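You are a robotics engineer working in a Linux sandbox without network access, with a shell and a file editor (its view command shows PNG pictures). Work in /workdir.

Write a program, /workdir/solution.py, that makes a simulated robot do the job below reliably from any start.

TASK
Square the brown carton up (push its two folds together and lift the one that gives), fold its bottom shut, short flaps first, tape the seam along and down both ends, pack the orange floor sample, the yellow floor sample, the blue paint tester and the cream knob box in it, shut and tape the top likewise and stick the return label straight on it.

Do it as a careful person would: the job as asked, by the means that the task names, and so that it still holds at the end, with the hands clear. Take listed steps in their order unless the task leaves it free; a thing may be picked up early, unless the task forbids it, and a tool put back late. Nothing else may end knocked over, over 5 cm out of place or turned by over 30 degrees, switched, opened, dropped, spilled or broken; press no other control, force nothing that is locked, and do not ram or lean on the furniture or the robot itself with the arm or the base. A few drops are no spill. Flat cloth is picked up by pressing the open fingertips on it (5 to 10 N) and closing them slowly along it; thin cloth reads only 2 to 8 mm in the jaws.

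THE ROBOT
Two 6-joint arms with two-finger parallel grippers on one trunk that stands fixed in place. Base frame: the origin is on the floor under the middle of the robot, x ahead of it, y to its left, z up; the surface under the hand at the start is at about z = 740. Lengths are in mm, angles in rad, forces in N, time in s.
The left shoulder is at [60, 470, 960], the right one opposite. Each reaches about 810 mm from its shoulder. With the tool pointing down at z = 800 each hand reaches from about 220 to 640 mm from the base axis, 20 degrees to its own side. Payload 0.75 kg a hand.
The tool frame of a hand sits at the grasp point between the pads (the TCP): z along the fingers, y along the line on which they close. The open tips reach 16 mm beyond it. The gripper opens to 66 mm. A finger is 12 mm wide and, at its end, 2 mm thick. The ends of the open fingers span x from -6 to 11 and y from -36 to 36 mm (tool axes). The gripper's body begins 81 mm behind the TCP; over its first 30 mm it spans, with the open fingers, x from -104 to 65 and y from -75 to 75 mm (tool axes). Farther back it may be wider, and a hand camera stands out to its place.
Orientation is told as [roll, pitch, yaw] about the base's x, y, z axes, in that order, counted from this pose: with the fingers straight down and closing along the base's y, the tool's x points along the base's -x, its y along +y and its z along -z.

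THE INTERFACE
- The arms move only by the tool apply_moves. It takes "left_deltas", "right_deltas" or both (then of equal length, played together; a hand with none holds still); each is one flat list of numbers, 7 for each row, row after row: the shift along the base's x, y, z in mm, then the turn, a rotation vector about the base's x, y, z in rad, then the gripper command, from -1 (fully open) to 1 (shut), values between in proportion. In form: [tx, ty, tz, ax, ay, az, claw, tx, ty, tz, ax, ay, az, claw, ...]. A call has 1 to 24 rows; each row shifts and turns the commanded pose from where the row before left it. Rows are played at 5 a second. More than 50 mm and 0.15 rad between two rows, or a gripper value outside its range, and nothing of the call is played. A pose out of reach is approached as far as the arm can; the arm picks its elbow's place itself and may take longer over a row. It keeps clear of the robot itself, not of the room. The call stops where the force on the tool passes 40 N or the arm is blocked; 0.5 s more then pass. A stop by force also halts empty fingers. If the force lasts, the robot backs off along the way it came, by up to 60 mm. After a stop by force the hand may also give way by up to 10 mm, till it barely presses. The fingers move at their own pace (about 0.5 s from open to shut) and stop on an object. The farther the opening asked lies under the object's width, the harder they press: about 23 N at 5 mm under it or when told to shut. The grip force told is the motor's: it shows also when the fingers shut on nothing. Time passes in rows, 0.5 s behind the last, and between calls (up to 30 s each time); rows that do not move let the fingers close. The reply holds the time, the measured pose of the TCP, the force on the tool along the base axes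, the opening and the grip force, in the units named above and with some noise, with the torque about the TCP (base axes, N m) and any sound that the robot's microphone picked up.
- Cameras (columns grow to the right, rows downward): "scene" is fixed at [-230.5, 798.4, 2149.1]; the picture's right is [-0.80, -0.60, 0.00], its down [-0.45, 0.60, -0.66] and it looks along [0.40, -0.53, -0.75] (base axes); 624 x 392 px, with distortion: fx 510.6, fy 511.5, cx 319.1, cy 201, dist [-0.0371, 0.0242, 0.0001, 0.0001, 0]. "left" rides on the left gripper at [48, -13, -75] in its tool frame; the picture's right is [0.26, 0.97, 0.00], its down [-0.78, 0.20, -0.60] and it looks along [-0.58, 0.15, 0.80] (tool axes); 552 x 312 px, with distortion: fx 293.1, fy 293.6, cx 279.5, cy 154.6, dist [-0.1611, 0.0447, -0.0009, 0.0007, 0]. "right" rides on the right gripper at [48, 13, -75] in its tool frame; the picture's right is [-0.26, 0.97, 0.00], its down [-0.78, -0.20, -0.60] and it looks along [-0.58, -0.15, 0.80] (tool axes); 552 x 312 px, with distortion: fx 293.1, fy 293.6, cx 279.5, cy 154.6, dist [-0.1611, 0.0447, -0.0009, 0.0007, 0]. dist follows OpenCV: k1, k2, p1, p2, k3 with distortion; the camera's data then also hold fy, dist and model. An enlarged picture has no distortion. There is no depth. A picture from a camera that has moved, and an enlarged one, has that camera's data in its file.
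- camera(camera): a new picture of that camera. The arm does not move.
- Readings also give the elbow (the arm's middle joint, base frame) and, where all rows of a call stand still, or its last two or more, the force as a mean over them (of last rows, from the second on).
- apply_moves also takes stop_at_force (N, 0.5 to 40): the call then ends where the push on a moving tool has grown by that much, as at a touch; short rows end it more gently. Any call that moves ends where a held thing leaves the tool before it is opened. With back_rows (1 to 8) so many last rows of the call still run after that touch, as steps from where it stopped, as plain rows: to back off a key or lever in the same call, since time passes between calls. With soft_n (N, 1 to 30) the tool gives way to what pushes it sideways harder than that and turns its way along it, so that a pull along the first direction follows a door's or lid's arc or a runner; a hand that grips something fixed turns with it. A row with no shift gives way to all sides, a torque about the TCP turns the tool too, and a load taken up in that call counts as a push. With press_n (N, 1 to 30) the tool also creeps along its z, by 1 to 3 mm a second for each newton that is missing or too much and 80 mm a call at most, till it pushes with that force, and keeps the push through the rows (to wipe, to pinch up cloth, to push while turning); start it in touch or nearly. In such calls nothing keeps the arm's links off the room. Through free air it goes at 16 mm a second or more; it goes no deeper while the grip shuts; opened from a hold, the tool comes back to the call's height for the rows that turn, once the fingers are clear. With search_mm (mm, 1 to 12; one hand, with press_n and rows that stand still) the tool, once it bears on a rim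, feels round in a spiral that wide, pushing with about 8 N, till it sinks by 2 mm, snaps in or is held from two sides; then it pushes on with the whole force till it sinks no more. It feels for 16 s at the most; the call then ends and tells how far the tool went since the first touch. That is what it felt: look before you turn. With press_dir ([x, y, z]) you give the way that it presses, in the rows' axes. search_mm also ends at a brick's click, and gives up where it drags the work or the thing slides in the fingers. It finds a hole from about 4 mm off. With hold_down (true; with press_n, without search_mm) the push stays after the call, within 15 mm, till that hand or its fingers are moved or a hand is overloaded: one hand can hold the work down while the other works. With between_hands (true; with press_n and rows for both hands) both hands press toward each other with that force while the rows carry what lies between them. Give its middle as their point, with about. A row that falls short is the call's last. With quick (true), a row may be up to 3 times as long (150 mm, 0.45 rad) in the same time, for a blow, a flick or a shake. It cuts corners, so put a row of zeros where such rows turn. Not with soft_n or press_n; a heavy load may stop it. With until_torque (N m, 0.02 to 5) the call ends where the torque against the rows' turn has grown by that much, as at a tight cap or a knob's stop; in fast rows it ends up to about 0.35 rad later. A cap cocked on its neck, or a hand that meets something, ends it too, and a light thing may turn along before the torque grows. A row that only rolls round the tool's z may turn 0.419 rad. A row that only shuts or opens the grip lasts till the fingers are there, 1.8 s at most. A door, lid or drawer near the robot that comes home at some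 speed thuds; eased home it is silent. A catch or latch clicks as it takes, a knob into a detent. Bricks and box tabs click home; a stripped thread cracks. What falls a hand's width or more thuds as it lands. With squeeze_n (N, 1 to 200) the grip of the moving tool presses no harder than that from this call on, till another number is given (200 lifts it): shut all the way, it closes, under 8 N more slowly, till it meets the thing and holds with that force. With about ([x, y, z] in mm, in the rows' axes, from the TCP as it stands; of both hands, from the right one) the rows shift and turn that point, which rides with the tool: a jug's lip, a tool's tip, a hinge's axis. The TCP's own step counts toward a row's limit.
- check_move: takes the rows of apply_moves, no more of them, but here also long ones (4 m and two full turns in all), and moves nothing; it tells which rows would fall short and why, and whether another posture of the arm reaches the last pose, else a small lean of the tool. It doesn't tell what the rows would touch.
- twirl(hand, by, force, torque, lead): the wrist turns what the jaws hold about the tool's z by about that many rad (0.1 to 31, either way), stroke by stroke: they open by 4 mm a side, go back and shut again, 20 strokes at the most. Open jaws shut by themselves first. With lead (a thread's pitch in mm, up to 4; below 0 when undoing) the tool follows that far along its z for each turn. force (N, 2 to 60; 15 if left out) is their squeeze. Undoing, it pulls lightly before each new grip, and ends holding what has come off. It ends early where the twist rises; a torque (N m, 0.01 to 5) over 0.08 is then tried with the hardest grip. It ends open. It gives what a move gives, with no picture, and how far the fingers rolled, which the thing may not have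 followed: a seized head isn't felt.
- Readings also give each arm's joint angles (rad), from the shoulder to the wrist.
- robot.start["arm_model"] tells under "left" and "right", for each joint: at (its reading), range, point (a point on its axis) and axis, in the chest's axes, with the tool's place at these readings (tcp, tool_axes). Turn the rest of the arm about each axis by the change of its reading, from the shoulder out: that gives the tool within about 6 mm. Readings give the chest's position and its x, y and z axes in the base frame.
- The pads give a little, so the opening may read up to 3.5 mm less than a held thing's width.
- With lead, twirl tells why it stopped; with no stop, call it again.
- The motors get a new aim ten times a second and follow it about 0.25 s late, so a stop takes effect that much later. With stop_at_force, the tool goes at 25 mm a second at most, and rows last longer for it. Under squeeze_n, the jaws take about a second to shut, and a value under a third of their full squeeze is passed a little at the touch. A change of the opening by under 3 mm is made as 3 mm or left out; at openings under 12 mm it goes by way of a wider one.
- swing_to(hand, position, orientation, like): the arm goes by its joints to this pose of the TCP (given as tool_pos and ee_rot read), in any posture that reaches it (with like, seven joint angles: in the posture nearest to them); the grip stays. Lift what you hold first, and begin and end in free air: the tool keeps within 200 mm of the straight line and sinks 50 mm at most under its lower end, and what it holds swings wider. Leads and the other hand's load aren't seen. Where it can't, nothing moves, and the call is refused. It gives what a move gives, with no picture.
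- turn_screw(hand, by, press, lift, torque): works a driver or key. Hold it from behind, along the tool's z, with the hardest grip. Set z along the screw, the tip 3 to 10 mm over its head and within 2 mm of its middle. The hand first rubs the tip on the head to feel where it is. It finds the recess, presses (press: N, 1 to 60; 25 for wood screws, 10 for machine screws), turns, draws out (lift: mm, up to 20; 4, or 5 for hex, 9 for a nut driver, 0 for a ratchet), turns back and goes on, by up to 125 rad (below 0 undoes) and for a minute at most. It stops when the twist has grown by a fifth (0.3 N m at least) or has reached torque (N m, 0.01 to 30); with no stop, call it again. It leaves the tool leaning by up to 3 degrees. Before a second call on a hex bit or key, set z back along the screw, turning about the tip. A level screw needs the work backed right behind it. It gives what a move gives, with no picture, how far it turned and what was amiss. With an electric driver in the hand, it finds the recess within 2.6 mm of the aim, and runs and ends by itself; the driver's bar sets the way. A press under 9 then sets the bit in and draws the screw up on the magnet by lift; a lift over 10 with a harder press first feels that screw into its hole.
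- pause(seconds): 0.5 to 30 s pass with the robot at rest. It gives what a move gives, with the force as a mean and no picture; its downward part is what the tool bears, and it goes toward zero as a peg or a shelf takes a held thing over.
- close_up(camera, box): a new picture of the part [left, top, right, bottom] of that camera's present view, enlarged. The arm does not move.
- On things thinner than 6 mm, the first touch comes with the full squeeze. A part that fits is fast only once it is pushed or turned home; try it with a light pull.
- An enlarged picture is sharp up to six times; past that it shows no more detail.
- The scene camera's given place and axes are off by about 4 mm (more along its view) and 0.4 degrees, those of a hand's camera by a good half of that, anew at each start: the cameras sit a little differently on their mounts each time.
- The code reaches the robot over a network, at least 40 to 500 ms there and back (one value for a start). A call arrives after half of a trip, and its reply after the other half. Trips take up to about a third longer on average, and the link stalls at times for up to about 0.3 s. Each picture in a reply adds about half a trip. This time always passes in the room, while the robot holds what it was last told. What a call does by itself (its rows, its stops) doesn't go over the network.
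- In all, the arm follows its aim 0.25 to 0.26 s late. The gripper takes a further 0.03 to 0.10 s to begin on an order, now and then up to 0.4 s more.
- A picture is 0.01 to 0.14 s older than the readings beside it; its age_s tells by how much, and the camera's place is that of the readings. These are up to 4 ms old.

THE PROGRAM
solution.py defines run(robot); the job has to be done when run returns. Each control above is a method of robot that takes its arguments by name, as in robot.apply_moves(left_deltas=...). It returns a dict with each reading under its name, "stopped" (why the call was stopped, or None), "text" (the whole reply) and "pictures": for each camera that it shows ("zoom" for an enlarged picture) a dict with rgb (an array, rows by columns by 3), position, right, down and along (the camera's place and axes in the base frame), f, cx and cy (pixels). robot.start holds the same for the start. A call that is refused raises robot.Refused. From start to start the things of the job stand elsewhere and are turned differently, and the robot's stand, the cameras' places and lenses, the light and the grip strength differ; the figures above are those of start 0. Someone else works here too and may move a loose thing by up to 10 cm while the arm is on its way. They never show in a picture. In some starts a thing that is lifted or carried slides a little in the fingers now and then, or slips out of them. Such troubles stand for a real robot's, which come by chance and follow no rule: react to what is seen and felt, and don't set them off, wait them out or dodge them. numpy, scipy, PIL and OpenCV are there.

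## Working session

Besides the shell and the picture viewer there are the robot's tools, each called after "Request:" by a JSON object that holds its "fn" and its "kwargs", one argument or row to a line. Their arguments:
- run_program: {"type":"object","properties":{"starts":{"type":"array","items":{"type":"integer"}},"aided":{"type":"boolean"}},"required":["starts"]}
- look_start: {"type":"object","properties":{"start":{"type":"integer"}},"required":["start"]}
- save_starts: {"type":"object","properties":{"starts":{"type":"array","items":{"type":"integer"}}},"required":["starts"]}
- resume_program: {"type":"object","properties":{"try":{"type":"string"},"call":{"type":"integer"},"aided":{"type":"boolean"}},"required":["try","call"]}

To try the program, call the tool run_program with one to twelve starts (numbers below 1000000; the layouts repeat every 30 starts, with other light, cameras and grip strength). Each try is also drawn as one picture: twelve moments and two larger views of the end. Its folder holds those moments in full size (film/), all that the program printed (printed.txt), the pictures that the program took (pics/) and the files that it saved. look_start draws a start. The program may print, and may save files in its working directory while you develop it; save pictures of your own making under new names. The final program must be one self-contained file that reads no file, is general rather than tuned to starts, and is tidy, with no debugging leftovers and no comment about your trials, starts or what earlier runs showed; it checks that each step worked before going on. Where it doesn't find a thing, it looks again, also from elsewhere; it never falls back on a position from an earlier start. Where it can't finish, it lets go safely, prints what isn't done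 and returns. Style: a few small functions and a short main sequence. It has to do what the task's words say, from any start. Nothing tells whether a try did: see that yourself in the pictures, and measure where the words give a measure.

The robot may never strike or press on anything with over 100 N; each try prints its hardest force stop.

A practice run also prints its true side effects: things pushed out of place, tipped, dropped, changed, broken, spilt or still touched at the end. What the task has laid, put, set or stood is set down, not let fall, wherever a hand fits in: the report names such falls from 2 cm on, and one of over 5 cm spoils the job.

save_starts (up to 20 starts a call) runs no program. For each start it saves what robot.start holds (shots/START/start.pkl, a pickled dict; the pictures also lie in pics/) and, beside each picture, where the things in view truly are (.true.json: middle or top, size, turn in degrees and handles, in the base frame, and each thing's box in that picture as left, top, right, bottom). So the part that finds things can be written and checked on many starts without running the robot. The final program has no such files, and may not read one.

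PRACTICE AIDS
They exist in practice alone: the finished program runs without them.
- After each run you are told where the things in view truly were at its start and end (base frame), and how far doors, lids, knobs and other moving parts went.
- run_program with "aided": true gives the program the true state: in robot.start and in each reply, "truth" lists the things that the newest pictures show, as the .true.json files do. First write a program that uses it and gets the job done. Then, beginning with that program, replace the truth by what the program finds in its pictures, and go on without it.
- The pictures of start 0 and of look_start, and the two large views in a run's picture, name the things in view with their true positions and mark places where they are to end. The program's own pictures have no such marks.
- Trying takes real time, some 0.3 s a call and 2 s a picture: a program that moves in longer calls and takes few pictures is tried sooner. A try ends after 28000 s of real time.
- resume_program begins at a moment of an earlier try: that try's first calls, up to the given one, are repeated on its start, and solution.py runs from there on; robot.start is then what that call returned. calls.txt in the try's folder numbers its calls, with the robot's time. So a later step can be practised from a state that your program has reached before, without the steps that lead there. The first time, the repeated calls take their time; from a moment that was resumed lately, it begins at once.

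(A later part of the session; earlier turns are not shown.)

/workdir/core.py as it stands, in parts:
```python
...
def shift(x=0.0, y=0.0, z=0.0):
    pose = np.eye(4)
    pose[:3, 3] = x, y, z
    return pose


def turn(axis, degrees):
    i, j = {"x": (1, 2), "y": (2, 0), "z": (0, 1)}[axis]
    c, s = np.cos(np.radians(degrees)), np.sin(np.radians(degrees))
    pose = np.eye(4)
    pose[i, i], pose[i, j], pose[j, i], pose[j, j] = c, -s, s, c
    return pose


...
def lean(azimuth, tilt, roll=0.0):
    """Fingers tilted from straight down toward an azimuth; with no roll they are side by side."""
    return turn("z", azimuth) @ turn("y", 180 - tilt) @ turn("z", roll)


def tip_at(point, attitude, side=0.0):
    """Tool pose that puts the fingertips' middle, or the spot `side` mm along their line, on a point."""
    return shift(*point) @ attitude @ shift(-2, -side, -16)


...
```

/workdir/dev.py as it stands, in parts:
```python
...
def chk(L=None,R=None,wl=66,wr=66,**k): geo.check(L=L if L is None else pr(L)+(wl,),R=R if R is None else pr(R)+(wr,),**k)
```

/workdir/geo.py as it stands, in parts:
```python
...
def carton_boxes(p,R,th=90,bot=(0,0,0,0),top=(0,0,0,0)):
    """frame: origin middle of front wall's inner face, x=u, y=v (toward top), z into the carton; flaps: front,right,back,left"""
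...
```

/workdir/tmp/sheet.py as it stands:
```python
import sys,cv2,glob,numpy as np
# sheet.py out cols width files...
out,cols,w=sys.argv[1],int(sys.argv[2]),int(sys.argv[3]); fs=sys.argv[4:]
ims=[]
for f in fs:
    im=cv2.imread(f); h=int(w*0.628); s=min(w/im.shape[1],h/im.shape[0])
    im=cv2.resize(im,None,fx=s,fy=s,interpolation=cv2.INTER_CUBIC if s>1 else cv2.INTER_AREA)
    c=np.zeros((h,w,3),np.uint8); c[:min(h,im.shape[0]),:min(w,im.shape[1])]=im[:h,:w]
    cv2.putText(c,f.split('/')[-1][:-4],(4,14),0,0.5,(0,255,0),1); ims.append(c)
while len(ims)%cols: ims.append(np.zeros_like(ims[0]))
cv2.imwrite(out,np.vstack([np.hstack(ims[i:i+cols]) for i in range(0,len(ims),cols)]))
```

```bash
cd /workdir; cat >> dev.py <<'EOF'
def cb(F,th=2,bot=(0,0,0,0),top=(0,0,0,0)):
    T=F@shift(z=3)@turn('z',-90); return geo.carton_boxes(T[:3,3],T[:3,:3],th,bot,top)
def gunb(x,y,yaw):
    c=np.array([x,y,769.]); R=turn('z',yaw)[:3,:3]; return {'handle':geo.box([-153,-28,-20],[-35,-6,29],c,R),'roll':geo.box([-30,-45,-29],[70,59,29],c,R)}
EOF
python3 -c "
from dev import *
F=shift(460,78,740)
for azl,azr,roll in((-15,10,90),(-15,10,-90),(-10,15,90)):
  for th in(2,30,50):
    t=np.radians(th); B=F@shift(0,160*(1-np.cos(t)),160*np.sin(t)+3)
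    chk(L=F@tip_at([-108,-80,3],lean(azl,45)),R=B@tip_at([-50.5-40*0.74,-235,3+40*0.67],lean(azr,48,roll)),wl=40,wr=3,things={**cb(F,th,(0,0,-42,0)),**gunb(452,-318,5)},tag='%d %d %d %d'%(azl,azr,roll,th),skip=('_0:','_1:','_2:back_b','_3:back_b','_4:back_b'))
"
```

```text
-15 10 90 2 l d=461 q=[ -71.   47.   92.   74.   38. -116.] [(-4, 'f+1_2', 'left_b'), (5, 'f+1_2', 'front_b'), (7, 'f-1_2', 'front_b')] r d=329 q=[  60.   29.  126. -104.   36. -124.] [] LR []
-15 10 90 30 l d=461 q=[ -71.   47.   92.   74.   38. -116.] [(-1, 'd405', 'back_b'), (5, 'f+1_2', 'front_b'), (7, 'f+1_5', 'left_b')] r d=347 q=[  62.   18.  121.  -82.   36. -150.] [] LR []
-15 10 90 50 l d=461 q=[ -71.   47.   92.   74.   38. -116.] [(5, 'f+1_2', 'front_b'), (7, 'f-1_2', 'front_b'), (8, 'f+1_2', 'table')] r d=385 q=[  65.   17.  112.  -68.   41. -165.] [] LR []
-15 10 -90 2 l d=461 q=[ -71.   47.   92.   74.   38. -116.] [(-4, 'f+1_2', 'left_b'), (5, 'f+1_2', 'front_b'), (7, 'f-1_2', 'front_b')] r d=332 q=[  61.   29.  125. -103.   36.   55.] [] LR [(-1, 'rail', 'd405'), (29, 'f-1_5', 'd405')]
-15 10 -90 30 l d=461 q=[ -71.   47.   92.   74.   38. -116.] [(-1, 'd405', 'back_b'), (5, 'f+1_2', 'front_b'), (7, 'f+1_5', 'left_b')] r d=350 q=[ 62.  19. 121. -81.  37.  30.] [] LR [(25, 'd405', 'd405')]
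-15 10 -90 50 l d=461 q=[ -71.   47.   92.   74.   38. -116.] [(5, 'f+1_2', 'front_b'), (7, 'f-1_2', 'front_b'), (8, 'f+1_2', 'table')] r d=389 q=[ 65.  17. 111. -67.  41.  15.] [] LR []
-10 15 90 2 l d=472 q=[ -72.   48.   89.   69.   42. -116.] [(-3, 'f+1_2', 'left_b'), (5, 'f+1_2', 'front_b'), (6, 'f-1_2', 'front_b')] r d=319 q=[  58.   28.  128. -113.   34. -120.] [] LR []
-10 15 90 30 l d=472 q=[ -72.   48.   89.   69.   42. -116.] [(0, 'd405', 'back_b'), (5, 'f+1_2', 'front_b'), (6, 'f-1_2', 'front_b')] r d=337 q=[  60.   17.  124.  -88.   32. -148.] [] LR []
-10 15 90 50 l d=472 q=[ -72.   48.   89.   69.   42. -116.] [(5, 'f+1_2', 'front_b'), (6, 'f-1_2', 'front_b'), (8, 'f+1_2', 'table')] r d=375 q=[  63.   15.  115.  -71.   36. -166.] [] LR []
```

```bash
cd /workdir; ls; cat core.py
```

```text
__pycache__
core.py
dev.py
geo.py
lib.py
pics
runs
shots
solution.py
start0
tmp
import numpy as np
from scipy.spatial.transform import Rotation

HANDS = ("left", "right")
TABLE = 740.0
OPEN = 66.0


# ---------------------------------------------------------------- poses (4 x 4, mm and degrees)

def shift(x=0.0, y=0.0, z=0.0):
    pose = np.eye(4)
    pose[:3, 3] = x, y, z
    return pose


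def turn(axis, degrees):
    i, j = {"x": (1, 2), "y": (2, 0), "z": (0, 1)}[axis]
    c, s = np.cos(np.radians(degrees)), np.sin(np.radians(degrees))
    pose = np.eye(4)
    pose[i, i], pose[i, j], pose[j, i], pose[j, j] = c, -s, s, c
    return pose


def pose_of(position, rotation):
    pose = shift(*position)
    pose[:3, :3] = rotation
    return pose


def inverse(pose):
    return pose_of(-pose[:3, :3].T @ pose[:3, 3], pose[:3, :3].T)


def apply(pose, points):
    return np.asarray(points, float) @ pose[:3, :3].T + pose[:3, 3]


def step_between(a, b):
    """Shift and rotation vector, in the base's axes, that lead from pose a to pose b."""
    return np.r_[b[:3, 3] - a[:3, 3], Rotation.from_matrix(b[:3, :3] @ a[:3, :3].T).as_rotvec()]


def stepped(pose, step):
    return pose_of(pose[:3, 3] + step[:3], Rotation.from_rotvec(step[3:]).as_matrix() @ pose[:3, :3])


def lean(azimuth, tilt, roll=0.0):
    """Fingers tilted from straight down toward an azimuth; with no roll they are side by side."""
    return turn("z", azimuth) @ turn("y", 180 - tilt) @ turn("z", roll)


def tip_at(point, attitude, side=0.0):
    """Tool pose that puts the fingertips' middle, or the spot `side` mm along their line, on a point."""
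    return shift(*point) @ attitude @ shift(-2, -side, -16)


# ---------------------------------------------------------------- kinematics

SHOULDER = {"left": np.array([60, 470, 960.0]), "right": np.array([60, -470, 960.0])}
UPPER_ARM, FOREARM, WRIST, CRANK = 305.85, 300.0, 199.8, 11.22
JOINT_LOW = np.array([-168, -98, 8, -168, -99, -167])
JOINT_HIGH = np.array([168, 64, 172, 168, 120, 167])
FRICTION_LAG = np.array([0.17, 0.55, 0.4, 0.2, 0.22, 0.2])


def links(hand, q):
    """Poses of the elbow, the wrist and the tool at these joint angles."""
    upper = shift(*SHOULDER[hand]) @ turn("z", q[0]) @ turn("y", q[1] + CRANK)
    elbow = upper @ shift(z=UPPER_ARM) @ turn("y", q[2] - CRANK)
    wrist = elbow @ shift(z=FOREARM) @ turn("z", q[3]) @ turn("y", q[4]) @ turn("z", q[5])
    return elbow, wrist, wrist @ shift(z=WRIST)


def postures(hand, pose):
    """Both wrist postures that give a tool pose; a stretched arm where it is out of reach."""
    w = apply(pose, [0, 0, -WRIST]) - SHOULDER[hand]
    d = min(np.linalg.norm(w), UPPER_ARM + FOREARM - 1e-6)
    bend = 180 - np.degrees(np.arccos((UPPER_ARM**2 + FOREARM**2 - d * d) / (2 * UPPER_ARM * FOREARM)))
    rise = np.arccos((UPPER_ARM**2 + d * d - FOREARM**2) / (2 * UPPER_ARM * d))
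    q0, q1 = np.degrees([np.arctan2(w[1], w[0]), np.arctan2(np.hypot(w[0], w[1]), w[2]) - rise])
    m = (turn("z", q0) @ turn("y", q1 + bend)).T @ pose
    q3, q4, q5 = np.degrees([np.arctan2(m[1, 2], m[0, 2]), np.arccos(np.clip(m[2, 2], -1, 1)),
                             np.arctan2(m[2, 1], -m[2, 0])])
    arm = [q0, q1 - CRANK, bend + CRANK]
    return np.array([arm + [q3, q4, q5], arm + [q3 % 360 - 180, -q4, q5 % 360 - 180]])


def nearest_posture(hand, pose, near):
    return min(postures(hand, pose), key=lambda q: np.abs(q - near).sum())


def joint_room(q):
    """Degrees to the nearest joint limit; a nearly straight elbow counts as one."""
    return min((q - JOINT_LOW).min(), (JOINT_HIGH - q).min(), q[2] - CRANK - 12)


# ---------------------------------------------------------------- moving the arms

class Trouble(Exception):
    """A step did not work."""


class Arms:
    """Plays paths on the soft arms, leading each joint by its friction lag."""

    def __init__(self, robot):
        self.robot, self.reading = robot, robot.start
        self.goal = {h: self.pose(h) for h in HANDS}
        self.command = dict(self.goal)
        self.lead = {h: np.zeros(6) for h in HANDS}
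        self.opening = {h: OPEN for h in HANDS}

    def pose(self, hand):
        rotation = Rotation.from_euler("xyz", self.reading[hand + "_ee_rot"]).as_matrix()
        return pose_of(self.reading[hand + "_tool_pos"], rotation) @ turn("y", 180)

    def joints(self, hand):
        q = np.degrees(self.reading[hand + "_joint angles"])[[0, 1, 3, 4, 5, 6]]
        return q * [-1, 1, 1, -1, 1, -1] if hand == "left" else q

    def width(self, hand):
        return self.reading[hand + "_gripper_width"]

    def tip(self, hand, side=0.0):
        return apply(self.pose(hand), [2, side, 16])

    def _rows(self, hand, poses):
        q = nearest_posture(hand, self.goal[hand], self.joints(hand))
        rows = []
        for pose in poses:
            q_next = nearest_posture(hand, pose, q)
            self.lead[hand] = np.clip(self.lead[hand] + 4 * (q_next - q), -FRICTION_LAG, FRICTION_LAG)
            q = q_next
            command = links(hand, q + self.lead[hand])[2]
            rows.append([*step_between(self.command[hand], command), 1 - 2 * self.opening[hand] / OPEN])
            self.command[hand], self.goal[hand] = command, pose
        return rows

    def move(self, paths, step=30.0, free=True, wait=0, **options):
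        """Takes each hand through its list of poses; `free` says that they end touching nothing firm."""
        dense = {h: [] for h in paths}
        last = {h: self.goal[h] for h in paths}
        for targets in zip(*paths.values()):
            steps = {h: step_between(last[h], t) for h, t in zip(paths, targets)}
            n = int(max(max(np.linalg.norm(s[:3]) / step, np.linalg.norm(s[3:]) / 0.11) for s in steps.values())) + 1
            for h, target in zip(paths, targets):
                dense[h] += [stepped(last[h], steps[h] * (k + 1) / n) for k in range(n)]
                last[h] = target
        for h in paths:
            dense[h] += [last[h]] * wait
        for first in range(0, len(dense[h]), 24):
            deltas = {h + "_deltas": split_long(self._rows(h, dense[h][first:first + 24])) for h in paths}
            self.reading = self.robot.apply_moves(**deltas, **options)
            if self.reading["stopped"] or "out of reach" in self.reading["text"]:
                for h in paths:
                    self.goal[h] = self.command[h] = self.pose(h)
                    self.lead[h] = np.zeros(6)
                return False
        if free:
            for h in paths:
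                self.command[h] = stepped(self.command[h], step_between(self.goal[h], self.pose(h)))
        return True

    def go(self, hand, *poses, **options):
        return self.move({hand: list(poses)}, **options)

    def settle(self, hand, pose, step=30.0, within=1.5):
        """Goes to a pose in free air and corrects until the reading agrees."""
        for _ in range(3):
            self.go(hand, pose, step=step)
            if np.linalg.norm(self.pose(hand)[:3, 3] - pose[:3, 3]) < within:
                break
            self.goal[hand] = self.pose(hand)

    def grip(self, hand, opening, **options):
        self.opening[hand] = opening
        self.go(hand, self.goal[hand], wait=3, free=False, **options)

    def joint_path(self, hand, pose):
        """Poses on the way to a pose by the joints, never lower than the straight line."""
        start = nearest_posture(hand, self.goal[hand], self.joints(hand))
        end = max(postures(hand, pose), key=lambda q: min(joint_room(q), 15) - np.abs(q - start).sum() / 100)
        path = []
        for share in np.linspace(0, 1, 13)[1:]:
            way = links(hand, start + share * (end - start))[2]
            way[2, 3] = max(way[2, 3], self.goal[hand][2, 3] * (1 - share) + pose[2, 3] * share)
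            path.append(way)
        return path

    def travel(self, targets, **options):
        return self.move({h: self.joint_path(h, pose) for h, pose in targets.items()}, **options)


def split_long(rows):
    rows = np.array(rows)
    return [float(v) for v in rows.ravel()]
```

```bash
cd /workdir; cat dev.py; echo ------; cat geo.py; echo ------; cat solution.py; cat tmp/v.sh; cat tmp/lay.py
```

```text
"""development helpers round core.py"""
import pickle,os,glob,sys
from core import *
import core, lib, geo
np.set_printoptions(precision=1,suppress=True,linewidth=200)
def pr(T): return (T[:3,3],T[:3,:3])
class Dev(Arms):
    def __init__(s,robot):
        super().__init__(robot); s.log=[]; s.logf='/workdir/tmp/devlog/%s.pkl'%os.path.basename(os.getcwd()); s.T={}; s.mem={}
        if s.reading['time_s']>0.5:
            here=np.r_[s.reading['left_tool_pos'],s.reading['right_tool_pos']]; best=None
            for f in glob.glob('/workdir/tmp/devlog/*.pkl'):
                for t,p,st in pickle.load(open(f,'rb')):
                    d=np.abs(p-here).max()+abs(t-s.reading['time_s'])
                    if best is None or d<=best[0]: best=(d,st)
            if best and best[0]<3: s.goal,s.command,s.lead,s.opening,s.mem=pickle.loads(best[1])
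            else: print('NO RESUME MATCH',best and best[0])
    def save(s):
        s.log.append((s.reading['time_s'],np.r_[s.reading['left_tool_pos'],s.reading['right_tool_pos']],pickle.dumps((s.goal,s.command,s.lead,s.opening,s.mem))))
        pickle.dump(s.log,open(s.logf,'wb'))
    def move(s,paths,**k):
        ok=super().move(paths,**k)
        if not ok and 'as much as was asked' not in str(s.reading['stopped']): print('!! t%.0f'%s.reading['time_s'],s.reading['stopped'],[l[:170] for l in s.reading['text'].split('\n') if 'out of reach' in l])
        s.T.update({t['name']:t for t in s.reading.get('truth',[])}); s.save(); return ok
    def cam(s,c):
        r=s.robot.camera(camera=c); s.T.update({t['name']:t for t in r.get('truth',[])}); return r['pictures'][c]
    def zoom(s,c,P,w):
        pic=s.cam(c); u,v=lib.project(pic,P)[0]; H,W=pic['rgb'].shape[:2]; hh=w*H/W; u=np.clip(u,w,W-w); v=np.clip(v,hh,H-hh)
        return s.robot.close_up(camera=c,box=[int(x) for x in(u-w,v-hh,u+w,v+hh)])['pictures']['zoom']
    def show(s,tag,*hands):
        print(tag,'t%.0f'%s.reading['time_s'],*['| %s tip %s err %s F %s w %.0f'%(h[0],s.tip(h),s.pose(h)[:3,3]-s.goal[h][:3,3],np.array(s.reading[h+'_force']).round(),s.width(h)) for h in hands],'|',s.st())
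    def st(s):
        T={t['name']:t for t in s.reading.get('truth',[])}; c=T.get('brown carton',{})
        return '%s %s %s '%(c.get('centre'),c.get('yaw'),c.get('tilt'))+' '.join('%s:%.0f'%(''.join(w[0] for w in n[13:].split()),t['now']) for n,t in sorted(T.items()) if 'now' in t and abs(t['now'])>0.9 and 'back wall' not in n)
    def flat(s):
        c=s.T['brown carton']; return shift(*c['centre'][:2],TABLE)@turn('z',c['yaw']+90)
def chk(L=None,R=None,wl=66,wr=66,**k): geo.check(L=L if L is None else pr(L)+(wl,),R=R if R is None else pr(R)+(wr,),**k)
def cb(F,th=2,bot=(0,0,0,0),top=(0,0,0,0)):
    T=F@shift(z=3)@turn('z',-90); return geo.carton_boxes(T[:3,3],T[:3,:3],th,bot,top)
def gunb(x,y,yaw):
    c=np.array([x,y,769.]); R=turn('z',yaw)[:3,:3]; return {'handle':geo.box([-153,-28,-20],[-35,-6,29],c,R),'roll':geo.box([-30,-45,-29],[70,59,29],c,R)}
------
from lib import *
def box(lo,hi,p=np.zeros(3),R=np.eye(3)):
    lo,hi=np.minimum(lo,hi).astype(float),np.maximum(lo,hi).astype(float); return (np.array(p)+R@(lo+hi)/2,R,(hi-lo)/2)
def hand_boxes(h,p,R,w=66):
    B={}; s=-13 if h=='left' else 13
    for k in(1,-1):
        for i,(z0,z1) in enumerate(((16,8),(8,-4),(-4,-20),(-20,-38),(-38,-55),(-55,-81))):
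            a=min((16-(z0+z1)/2)/71,1)
            B['f%+d_%d'%(k,i)]=box([-4-18*a,k*w/2,z0],[8+19*a,k*(w/2+2+26*a),z1],p,R)
    B['rail']=box([-35,-75,-105],[25,75,-81],p,R); B['body']=box([-35,-35,-215],[35,35,-105],p,R)
    B['d405']=box([-108,-22,-140],[-62,22,-83],p,R); B['brk']=box([-70,-22,-140],[-30,22,-115],p,R); B['cam']=box([35,s-14,-92],[65,s+14,-62],p,R)
    return B
def link(a,b,r):
    d=b-a; return ((a+b)/2,frame(d,y=np.cross(d,[0.01,0.02,1])),np.array([r,r,np.linalg.norm(d)/2]))
def arm_boxes(h,p,R,w=66):
    B=hand_boxes(h,p,R,w); q=ik(h,p,R)[0][0]; _,_,e,wr=fk(h,q,True)
    B['fore']=link(e,wr,28); B['upper']=link(SH[h],e,35); return B
def carton_boxes(p,R,th=90,bot=(0,0,0,0),top=(0,0,0,0)):
    """frame: origin middle of front wall's inner face, x=u, y=v (toward top), z into the carton; flaps: front,right,back,left"""
    t=np.radians(th); e=np.array([np.cos(t),0,np.sin(t)]); A=np.array([-110.,0,0]); C=-A; B={}
    for n,a,b,k in zip(('front','right','back','left'),(A,C,C+160*e,A+160*e),(C,C+160*e,A+160*e,A),range(4)):
        L=np.linalg.norm(b-a); x=(b-a)/L; W=R@np.column_stack([x,[0,1,0],np.cross(x,[0,1,0])]); o=p+R@(a+b)/2; hv=50.5 if k%2==0 else 47
        B[n]=box([-L/2,-hv,-3],[L/2,hv,0],o,W)
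        for s,nm,an in((-1,'b',bot),(1,'t',top)):
            B[n+'_'+nm]=box([-L/2+3,0,-3],[L/2-3,80*s,0],o+W@[0,s*hv,0],W@Rx(s*np.radians(an[k])))
    return B
def gap(a,b):
    """separating-axis lower bound of the distance of two boxes"""
    ax=np.vstack([a[1].T,b[1].T,np.cross(a[1].T[:,None],b[1].T[None]).reshape(-1,3),(b[0]-a[0])[None]]); n=np.linalg.norm(ax,axis=1); ax=ax[n>1e-6]/n[n>1e-6,None]
    return (np.abs(ax@(b[0]-a[0]))-np.abs(ax@a[1])@a[2]-np.abs(ax@b[1])@b[2]).max()
def near(A,B,lim=15,skip=()):
    out=[(round(gap(a,b)),i,j) for i,a in A.items() for j,b in B.items() if np.linalg.norm(a[0]-b[0])<np.linalg.norm(a[2])+np.linalg.norm(b[2])+lim and not any(s in i+':'+j for s in skip)]
    return sorted(o for o in out if o[0]<lim)[:3]
ROOM={'table':box([250,-700,700],[900,700,740]),'platform':box([-200,-700,500],[175,700,822])}
def check(L=None,R=None,things={},tag='',lim=15,skip=('_0:','_1:')):
    S={}; txt=tag
    for h,t in(('left',L),('right',R)):
        if t is None: continue
        S[h]=arm_boxes(h,*t); txt+=' %s %s %s'%(h[0],reach(h,*t[:2]),near(S[h],{**ROOM,**things},lim,skip))
    if len(S)==2: txt+=' LR %s'%near(S['left'],S['right'],30)
    print(txt)
------
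import sys
sys.path.insert(0,'/workdir')
from dev import *
DOWN=dict(press_dir=[0,0,-1],free=False)
def run(robot):
    a=Dev(robot); a.cam('scene'); F=a.flat(); RL=lean(0,36,90); RR=lean(80,35)
    a.travel({'left':tip_at([330,200,900],RL),'right':F@tip_at([10,-80,70],RR)})
    a.settle('right',F@tip_at([10,-80,24],RR)); a.show('over','right')
    a.go('right',F@tip_at([10,-80,14],RR),step=3,wait=4,press_n=4,**DOWN); a.show('touch','right')
    a.go('right',shift(x=26)@a.goal['right'],step=4,wait=2,press_n=4,**DOWN); a.show('slid','right')
    a.go('right',a.goal['right'],wait=6,press_n=14,hold_down=True,**DOWN); a.show('pin','right'); F=a.flat()
    H=lambda v,z: F@tip_at([v,-80,z],RL,-33)
    a.go('left',H(-146,70)); a.settle('left',H(-146,12),step=10); a.settle('left',H(-143,4),step=3,within=1); print(a.tip('left',-33))
    a.go('left',H(-118,4),step=3,free=False); a.show('in','left'); print(a.tip('left',-33))
    for z in(8,12,16,20):
        a.go('left',H(-118,z),step=2,free=False); a.show(z,'left'); print(a.tip('left',-33))
    E=lambda ph,r=66: H(-50.5-r*np.cos(np.radians(ph)),12+r*np.sin(np.radians(ph)))
    for lo,top in ((10,30),(30,55),(55,70)):
        a.go('left',*[E(t) for t in range(lo,top+1,5)],step=8,free=False); a.show(top,'left','right'); print(a.tip('left',-33))
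    a.go('left',*[E(t,78) for t in range(70,24,-5)],step=8,free=False); a.show('rest','left'); a.cam('left')
#!/bin/bash
# v.sh run cols width pattern...  -> tmp/a.png
d=$(ls -d /workdir/runs/$1*); c=$2; w=$3; shift 3; f=""
for p in "$@"; do f="$f $(ls $d/$p)"; done
python3 /workdir/tmp/sheet.py /workdir/tmp/a.png $c $w $f
import sys; sys.path.insert(0,'/workdir')
from geo import *
import json,glob
def layout(k):
    T={}
    for f in glob.glob('/workdir/shots/%d/pics/*.true.json'%k):
        t=json.load(open(f))
        for x in (t if isinstance(t,list) else t['things']): T[x['name']]=x
    return T
def tb(t):
    s=np.array(t['size'])/2; return (np.array(t['centre']),Rz(np.radians(t['yaw'])),s)
def things(T):
    O={n.split()[0]:tb(t) for n,t in T.items() if n.split()[0] in('orange','yellow','blue','cream')}
    if 'return label' in T:
        l=T['return label']; R=Rz(np.radians(l['yaw'])); O['feeder']=(np.array(l['centre'])+R@[0,26,-37.5],R,np.array([60,59,37.5]))
    if 'red tape gun' in T:
        g=T['red tape gun']; R=Rz(np.radians(g['yaw'])); c=np.array(g['centre'])
        O['handle']=box([-153,-28,-20],[-35,-6,29],c,R); O['roll']=box([-30,-45,-29],[70,59,29],c,R); O['nose']=box([70,-62,-29],[153,-20,29],c,R)
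    return O
if __name__=='__main__':
  im=np.full((5*330,6*400,3),255,np.uint8)
  for k in range(30):
    T=layout(k); O=things(T); c=T.get('brown carton')
    if c is None: print(k,'no carton',[n for n in T][:3]); continue
    R=Rz(np.radians(c['yaw'])); p=np.array(c['centre']); hook=p+R@[80,-130.5,0]
    F=box([-110,-130.5,-2],[270,130.5,10],p,R); first={}
    for s in range(0,200,5):
        for n,o in O.items():
            if n not in first and gap((F[0]+[s,0,0],F[1],F[2]),o)<0: first[n]=s
    print(k,'mid',(p+R@[80,0,0])[:2].round(),c['yaw'],'hook x %.0f'%hook[0],first,'missing',{'orange','yellow','blue','cream','feeder','roll'}-set(O) or '')
```

View /workdir/start0/pics/000_scene.png

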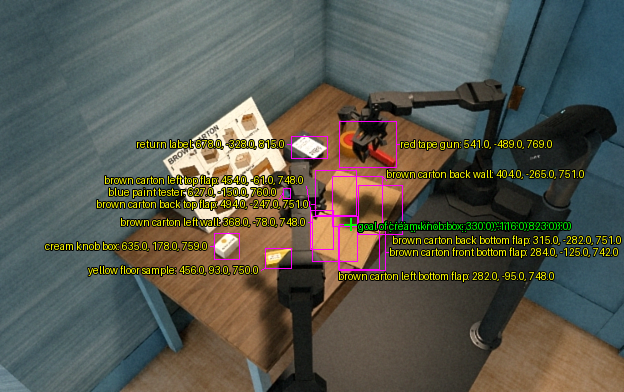

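```bash
cd /workdir; ls runs | tail -5; ls runs/028_start20 runs/028_start20/film; cat runs/028_start20/calls.txt | tail -8; cat runs/028_start20/printed.txt; python3 tmp/lay.py; sed -n 1,200p lib.py | head -80
```

```text
025_start20
026_start20
027_start20
027_start25
028_start20
runs/028_start20:
calls.txt
film
film.png
pics
printed.txt
solution.py

runs/028_start20/film:
00_0s.png
01_0s.png
02_0s.png
03_5s.png
04_12s.png
05_18s.png
06_18s.png
07_25s.png
08_32s.png
09_37s.png
10_37s.png
11_38s.png
18 27.6 s apply_moves
19 28.8 s apply_moves
20 30.0 s apply_moves
21 31.5 s apply_moves
22 33.3 s apply_moves
23 34.7 s apply_moves
24 37.4 s apply_moves
25 37.5 s camera
over t8 | r tip [437.6 -12.3 762.3] err [0. 0. 0.] F [-5. -5.  2.] w 66 | [428.0, 70.0, 742.0] -90.0 0 lw:2
touch t10 | r tip [441.7  -6.9 756.8] err [3.6 2.9 2.6] F [-4. -4.  8.] w 66 | [432.0, 74.0, 742.0] -90.0 0 lw:2
slid t12 | r tip [457.9  -2.  757. ] err [-6.   7.8  2.9] F [-8. -5.  8.] w 66 | [447.0, 79.0, 742.0] -90.0 0 lw:2
pin t14 | r tip [461.7   0.8 756.8] err [-2.3 10.4  2.6] F [-8. -7. 15.] w 66 | [451.0, 82.0, 742.0] -91.0 0 lw:2
[306.7   3.6 743.9]
in t25 | l tip [344.5  -2.2 761.4] err [-13.8  -5.7  -1.9] F [-7.  8.  3.] w 66 | [453.0, 83.0, 742.0] -91.0 0 lw:2
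[317.6  -1.3 742.2]
8 t26 | l tip [346.   -0.9 763.1] err [-12.2  -4.5  -4.2] F [-4. -1. -3.] w 66 | [455.0, 83.0, 742.0] -91.0 0 lw:2
[319.2   0.1 744. ]
12 t28 | l tip [346.4  -1.3 763.9] err [-11.8  -4.9  -7.4] F [-2. -6. -4.] w 66 | [455.0, 83.0, 742.0] -91.0 0 lw:2
[319.6  -0.3 744.8]
16 t29 | l tip [349.8   1.  766.9] err [-8.4 -2.6 -8.4] F [-1. -4. -5.] w 66 | [456.0, 83.0, 742.0] -91.0 0 bbf:-1 lw:2
[322.9   1.8 747.8]
20 t30 | l tip [350.3   1.2 770.4] err [-7.9 -2.4 -8.8] F [ 1. -7. -6.] w 66 | [456.0, 83.0, 742.0] -91.0 0 bbf:-4 lw:2
[323.3   2.  751.4]
30 t32 | l tip [353.7   2.  786.7] err [-14.7  -1.6 -17.5] F [-5.  1. -8.] w 66 | r tip [467.5   0.9 756.9] err [ 3.3 10.4  2.6] F [-2. -2. 15.] w 66 | [457.0, 83.0, 742.0] -91.0 0 bbf:-15 lw:2
[326.5   3.3 767.9]
55 t33 | l tip [368.2  -3.2 808.8] err [-19.4  -6.3 -16.4] F [-5.  2. -7.] w 66 | r tip [472.7  -2.7 757. ] err [8.4 6.8 2.7] F [-2. -2. 15.] w 66 | [461.0, 80.0, 742.0] -90.0 0 bbf:-32 lw:2
[341.1  -1.7 790.2]
70 t35 | l tip [382.9  -6.5 822.5] err [-20.   -9.3 -10.7] F [-9.  7. -1.] w 66 | r tip [476.3  -5.  756.6] err [11.9  4.5  2.3] F [-3. -5. 17.] w 66 | [464.0, 78.0, 742.0] -89.0 0 bbf:-45 lw:2
[355.8  -5.1 803.9]
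rest t37 | l tip [354.9   2.5 804.7] err [-0.3 -1.1  0.3] F [ 1. -2.  3.] w 66 | [464.0, 78.0, 742.0] -89.0 0 bbf:-18 lw:2
0 mid [ 389. -187.] -79.0 hook x 261 {'blue': 85, 'feeder': 95} missing 
1 mid [ 428. -110.] -90.0 hook x 298 {'blue': 25, 'feeder': 60} missing 
2 mid [433. -65.] -82.0 hook x 304 {'feeder': 40, 'yellow': 80} missing 
3 mid [ 500. -161.] -67.0 hook x 380 {'blue': 0, 'feeder': 10, 'roll': 40} missing 
4 mid [445.  13.] -79.0 hook x 317 {'blue': 65, 'cream': 80} missing 
5 mid [403. -51.] -103.0 hook x 276 {'cream': 40, 'feeder': 80} missing {'roll'}
6 mid [ 441. -202.] -93.0 hook x 310 {'cream': 20, 'feeder': 100} missing 
7 mid [404. -37.] -103.0 hook x 277 {'yellow': 45, 'cream': 70} missing {'blue'}
8 mid [ 388. -176.] -91.0 hook x 257 {'cream': 55, 'blue': 70, 'feeder': 120} missing 
9 mid [401. -53.] -94.0 hook x 271 {'feeder': 75} missing 
10 mid [418. -87.] -89.0 hook x 288 {'blue': 100, 'feeder': 125} missing 
11 mid [ 411. -127.] -94.0 hook x 281 {'blue': 15, 'cream': 25, 'feeder': 110} missing 
12 mid [402. -20.] -67.0 hook x 282 {'feeder': 15, 'cream': 35} missing 
13 mid [428. -60.] -90.0 hook x 298 {'orange': 35, 'feeder': 60} missing 
14 mid [478. -10.] -90.0 hook x 348 {'feeder': 60} missing {'roll'}
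15 mid [428. -60.] -90.0 hook x 298 {'cream': 35, 'feeder': 60} missing 
16 mid [450. -57.] -82.0 hook x 321 {'feeder': 60, 'cream': 75, 'roll': 125} missing 
17 mid [384. -25.] -77.0 hook x 257 {'roll': 0, 'blue': 80, 'feeder': 85} missing 
18 mid [ 431. -174.] -88.0 hook x 300 {'cream': 40, 'feeder': 55} missing {'roll'}
19 mid [353. -58.] -85.0 hook x 223 {'feeder': 150} missing 
20 mid [428. -10.] -90.0 hook x 298 {'feeder': 60} missing 
21 mid [392. -31.] -96.0 hook x 262 {'cream': 35, 'feeder': 145} missing 
22 mid [ 465. -108.] -81.0 hook x 336 {'roll': 70, 'feeder': 80} missing 
23 mid [432.  -7.] -92.0 hook x 302 {'yellow': 55, 'feeder': 65} missing 
24 mid [478. -10.] -90.0 hook x 348 {'feeder': 60, 'cream': 95} missing 
25 mid [428. -10.] -90.0 hook x 298 {'feeder': 60} missing {'roll'}
26 mid [417. -74.] -76.0 hook x 291 {'roll': 15, 'feeder': 50} missing 
27 mid [471.   1.] -1.0 hook x 469 {} missing {'roll'}
28 mid [428. -60.] -90.0 hook x 298 {'blue': 40, 'feeder': 60} missing 
29 mid [415. -65.] -88.0 hook x 284 {'feeder': 145} missing {'roll'}
import numpy as np, cv2
from scipy.spatial.transform import Rotation as Rot
R0=np.diag([-1.,1,-1])
np.set_printoptions(precision=1,suppress=True,linewidth=200)
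def unit(v):
    v=np.array(v,float); return v/np.linalg.norm(v)
def rot(v): return Rot.from_rotvec(np.array(v,float)).as_matrix()
def rvec(R): return Rot.from_matrix(R).as_rotvec()
def rpy(r,p,y): return Rot.from_euler('xyz',[r,p,y],degrees=True).as_matrix()@R0
def frame(z,y=None,x=None):
    z=unit(z)
    if y is not None:
        y=np.array(y,float); y=unit(y-z*(y@z)); x=np.cross(y,z)
    else:
        x=np.array(x,float); x=unit(x-z*(x@z)); y=np.cross(z,x)
    return np.column_stack([x,y,z])
class Bot:
    def __init__(s,robot):
        s.robot=robot; s.r=robot.start; s.cmd={}; s.grip={}
        for h in('left','right'):
            s.cmd[h]=s.pose(h); s.grip[h]=-1.0 if s.r[h+'_gripper_width']>60 else 1.0
    def pose(s,h):
        return np.array(s.r[h+'_tool_pos'],float), Rot.from_euler('xyz',s.r[h+'_ee_rot']).as_matrix()@R0
    def show(s,tag=''):
        for h in('left','right'):
            p,R=s.pose(h); cp,cR=s.cmd[h]
            print(tag,h[0],'t%.0f'%s.r['time_s'],p,'err',p-cp,np.degrees(rvec(R@cR.T)),'F',s.r[h+'_force'],'w',s.r[h+'_gripper_width'],s.r['stopped'] or '')
    def go(s,left=None,right=None,step=45,ang=0.14,grip={},hold=0,**kw):
        T={h:t for h,t in(('left',left),('right',right)) if t is not None}
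        n=1
        for h,(p,R) in T.items():
            cp,cR=s.cmd[h]
            n=max(n,int(np.ceil(np.linalg.norm(np.array(p)-cp)/step)),int(np.ceil(np.linalg.norm(rvec(R@cR.T))/ang)))
        s.grip.update(grip)
        rows={h:[list((np.array(p)-s.cmd[h][0])/n)+list(rvec(R@s.cmd[h][1].T)/n)+[s.grip[h]]]*n+[[0]*6+[s.grip[h]]]*hold for h,(p,R) in T.items()}
        for i in range(0,n+hold,24):
            s.r=s.robot.apply_moves(**{h+'_deltas':[float(x) for r in rows[h][i:i+24] for x in r] for h in T},**kw)
            if s.r['stopped']: break
        for h,(p,R) in T.items(): s.cmd[h]=(np.array(p,float),R) if not s.r['stopped'] else s.pose(h)
        return s.r
    def swing(s,h,p,R,like=None):
        kw={} if like is None else {'like':like}
        s.r=s.robot.swing_to(hand=h,position=[float(x) for x in p],orientation=[float(x) for x in Rot.from_matrix(R@R0).as_euler('xyz')],**kw)
        s.cmd[h]=(np.array(p,float),R)
    def cam(s,c): 
        r=s.robot.camera(camera=c); s.truth={t['name']:t for t in r.get('truth',[])}
        return r['pictures'][c]
    def zoom(s,c,box): return s.robot.close_up(camera=c,box=[int(x) for x in box])['pictures']['zoom']
def project(pic,P):
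    P=np.atleast_2d(np.array(P,float))-pic['position']
    z=P@pic['along']; x=P@pic['right']/z; y=P@pic['down']/z
    if 'dist' in pic:
        k1,k2,p1,p2,k3=pic['dist']; r2=x*x+y*y; k=1+k1*r2+k2*r2*r2+k3*r2**3
        x,y=x*k+2*p1*x*y+p2*(r2+2*x*x),y*k+p1*(r2+2*y*y)+2*p2*x*y
    return np.column_stack([pic['f']*x+pic['cx'],pic.get('fy',pic['f'])*y+pic['cy']])

CAM={'left':(np.array([48,-13,-75.]),np.array([[0.26,0.97,0],[-0.78,0.20,-0.60],[-0.58,0.15,0.80]]).T),
     'right':(np.array([48,13,-75.]),np.array([[-0.26,0.97,0],[-0.78,-0.20,-0.60],[-0.58,-0.15,0.80]]).T)}
def aim(h,target,dist,R,up=0.2):
    """TCP pose with orientation R that puts target in the upper middle of the picture at dist."""
    c,A=CAM[h]; d=R@unit(A[:,2]-up*A[:,1])
    return np.array(target,float)-d*dist-R@c,R
def zoom_at(b,c,P,w):
    pic=b.cam(c); u,v=project(pic,P)[0]; H,W=pic['rgb'].shape[:2]; hh=w*H/W
    u=np.clip(u,w,W-w); v=np.clip(v,hh,H-hh)
    return b.zoom(c,[u-w,v-hh,u+w,v+hh])

SH={'left':np.array([60,470,960.]),'right':np.array([60,-470,960.])}
UP,OFF,FORE,HAND=305.85,0.1959,300.,199.8
LO=np.array([-2.96,-1.73,0.12,-2.96,-1.75,-2.96]); HI=np.array([2.96,1.135,3.02,2.96,2.11,2.96])
def Rz(a): return rot([0,0,a])
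def Ry(a): return rot([0,a,0])
def Rx(a): return rot([a,0,0])
def q6(h,q7):
    q=np.array(q7,float)[[0,1,3,4,5,6]]
    return q*([-1,1,1,-1,1,-1] if h=='left' else 1)
def q7(h,q):
    q=np.array(q)*([-1,1,1,-1,1,-1] if h=='left' else 1)
    return [float(x) for x in np.insert(q,2,0)]
def fk(h,q,all=False):
```

```bash
cd /workdir; bash tmp/v.sh 028 2 700 'film/11*' 'pics/*left*.png'; ls runs/028_start20/pics
```

```text
000_left.json
000_left.png
000_right.json
000_right.png
000_scene.json
000_scene.png
001_scene.json
001_scene.png
031_left.json
031_left.png
```

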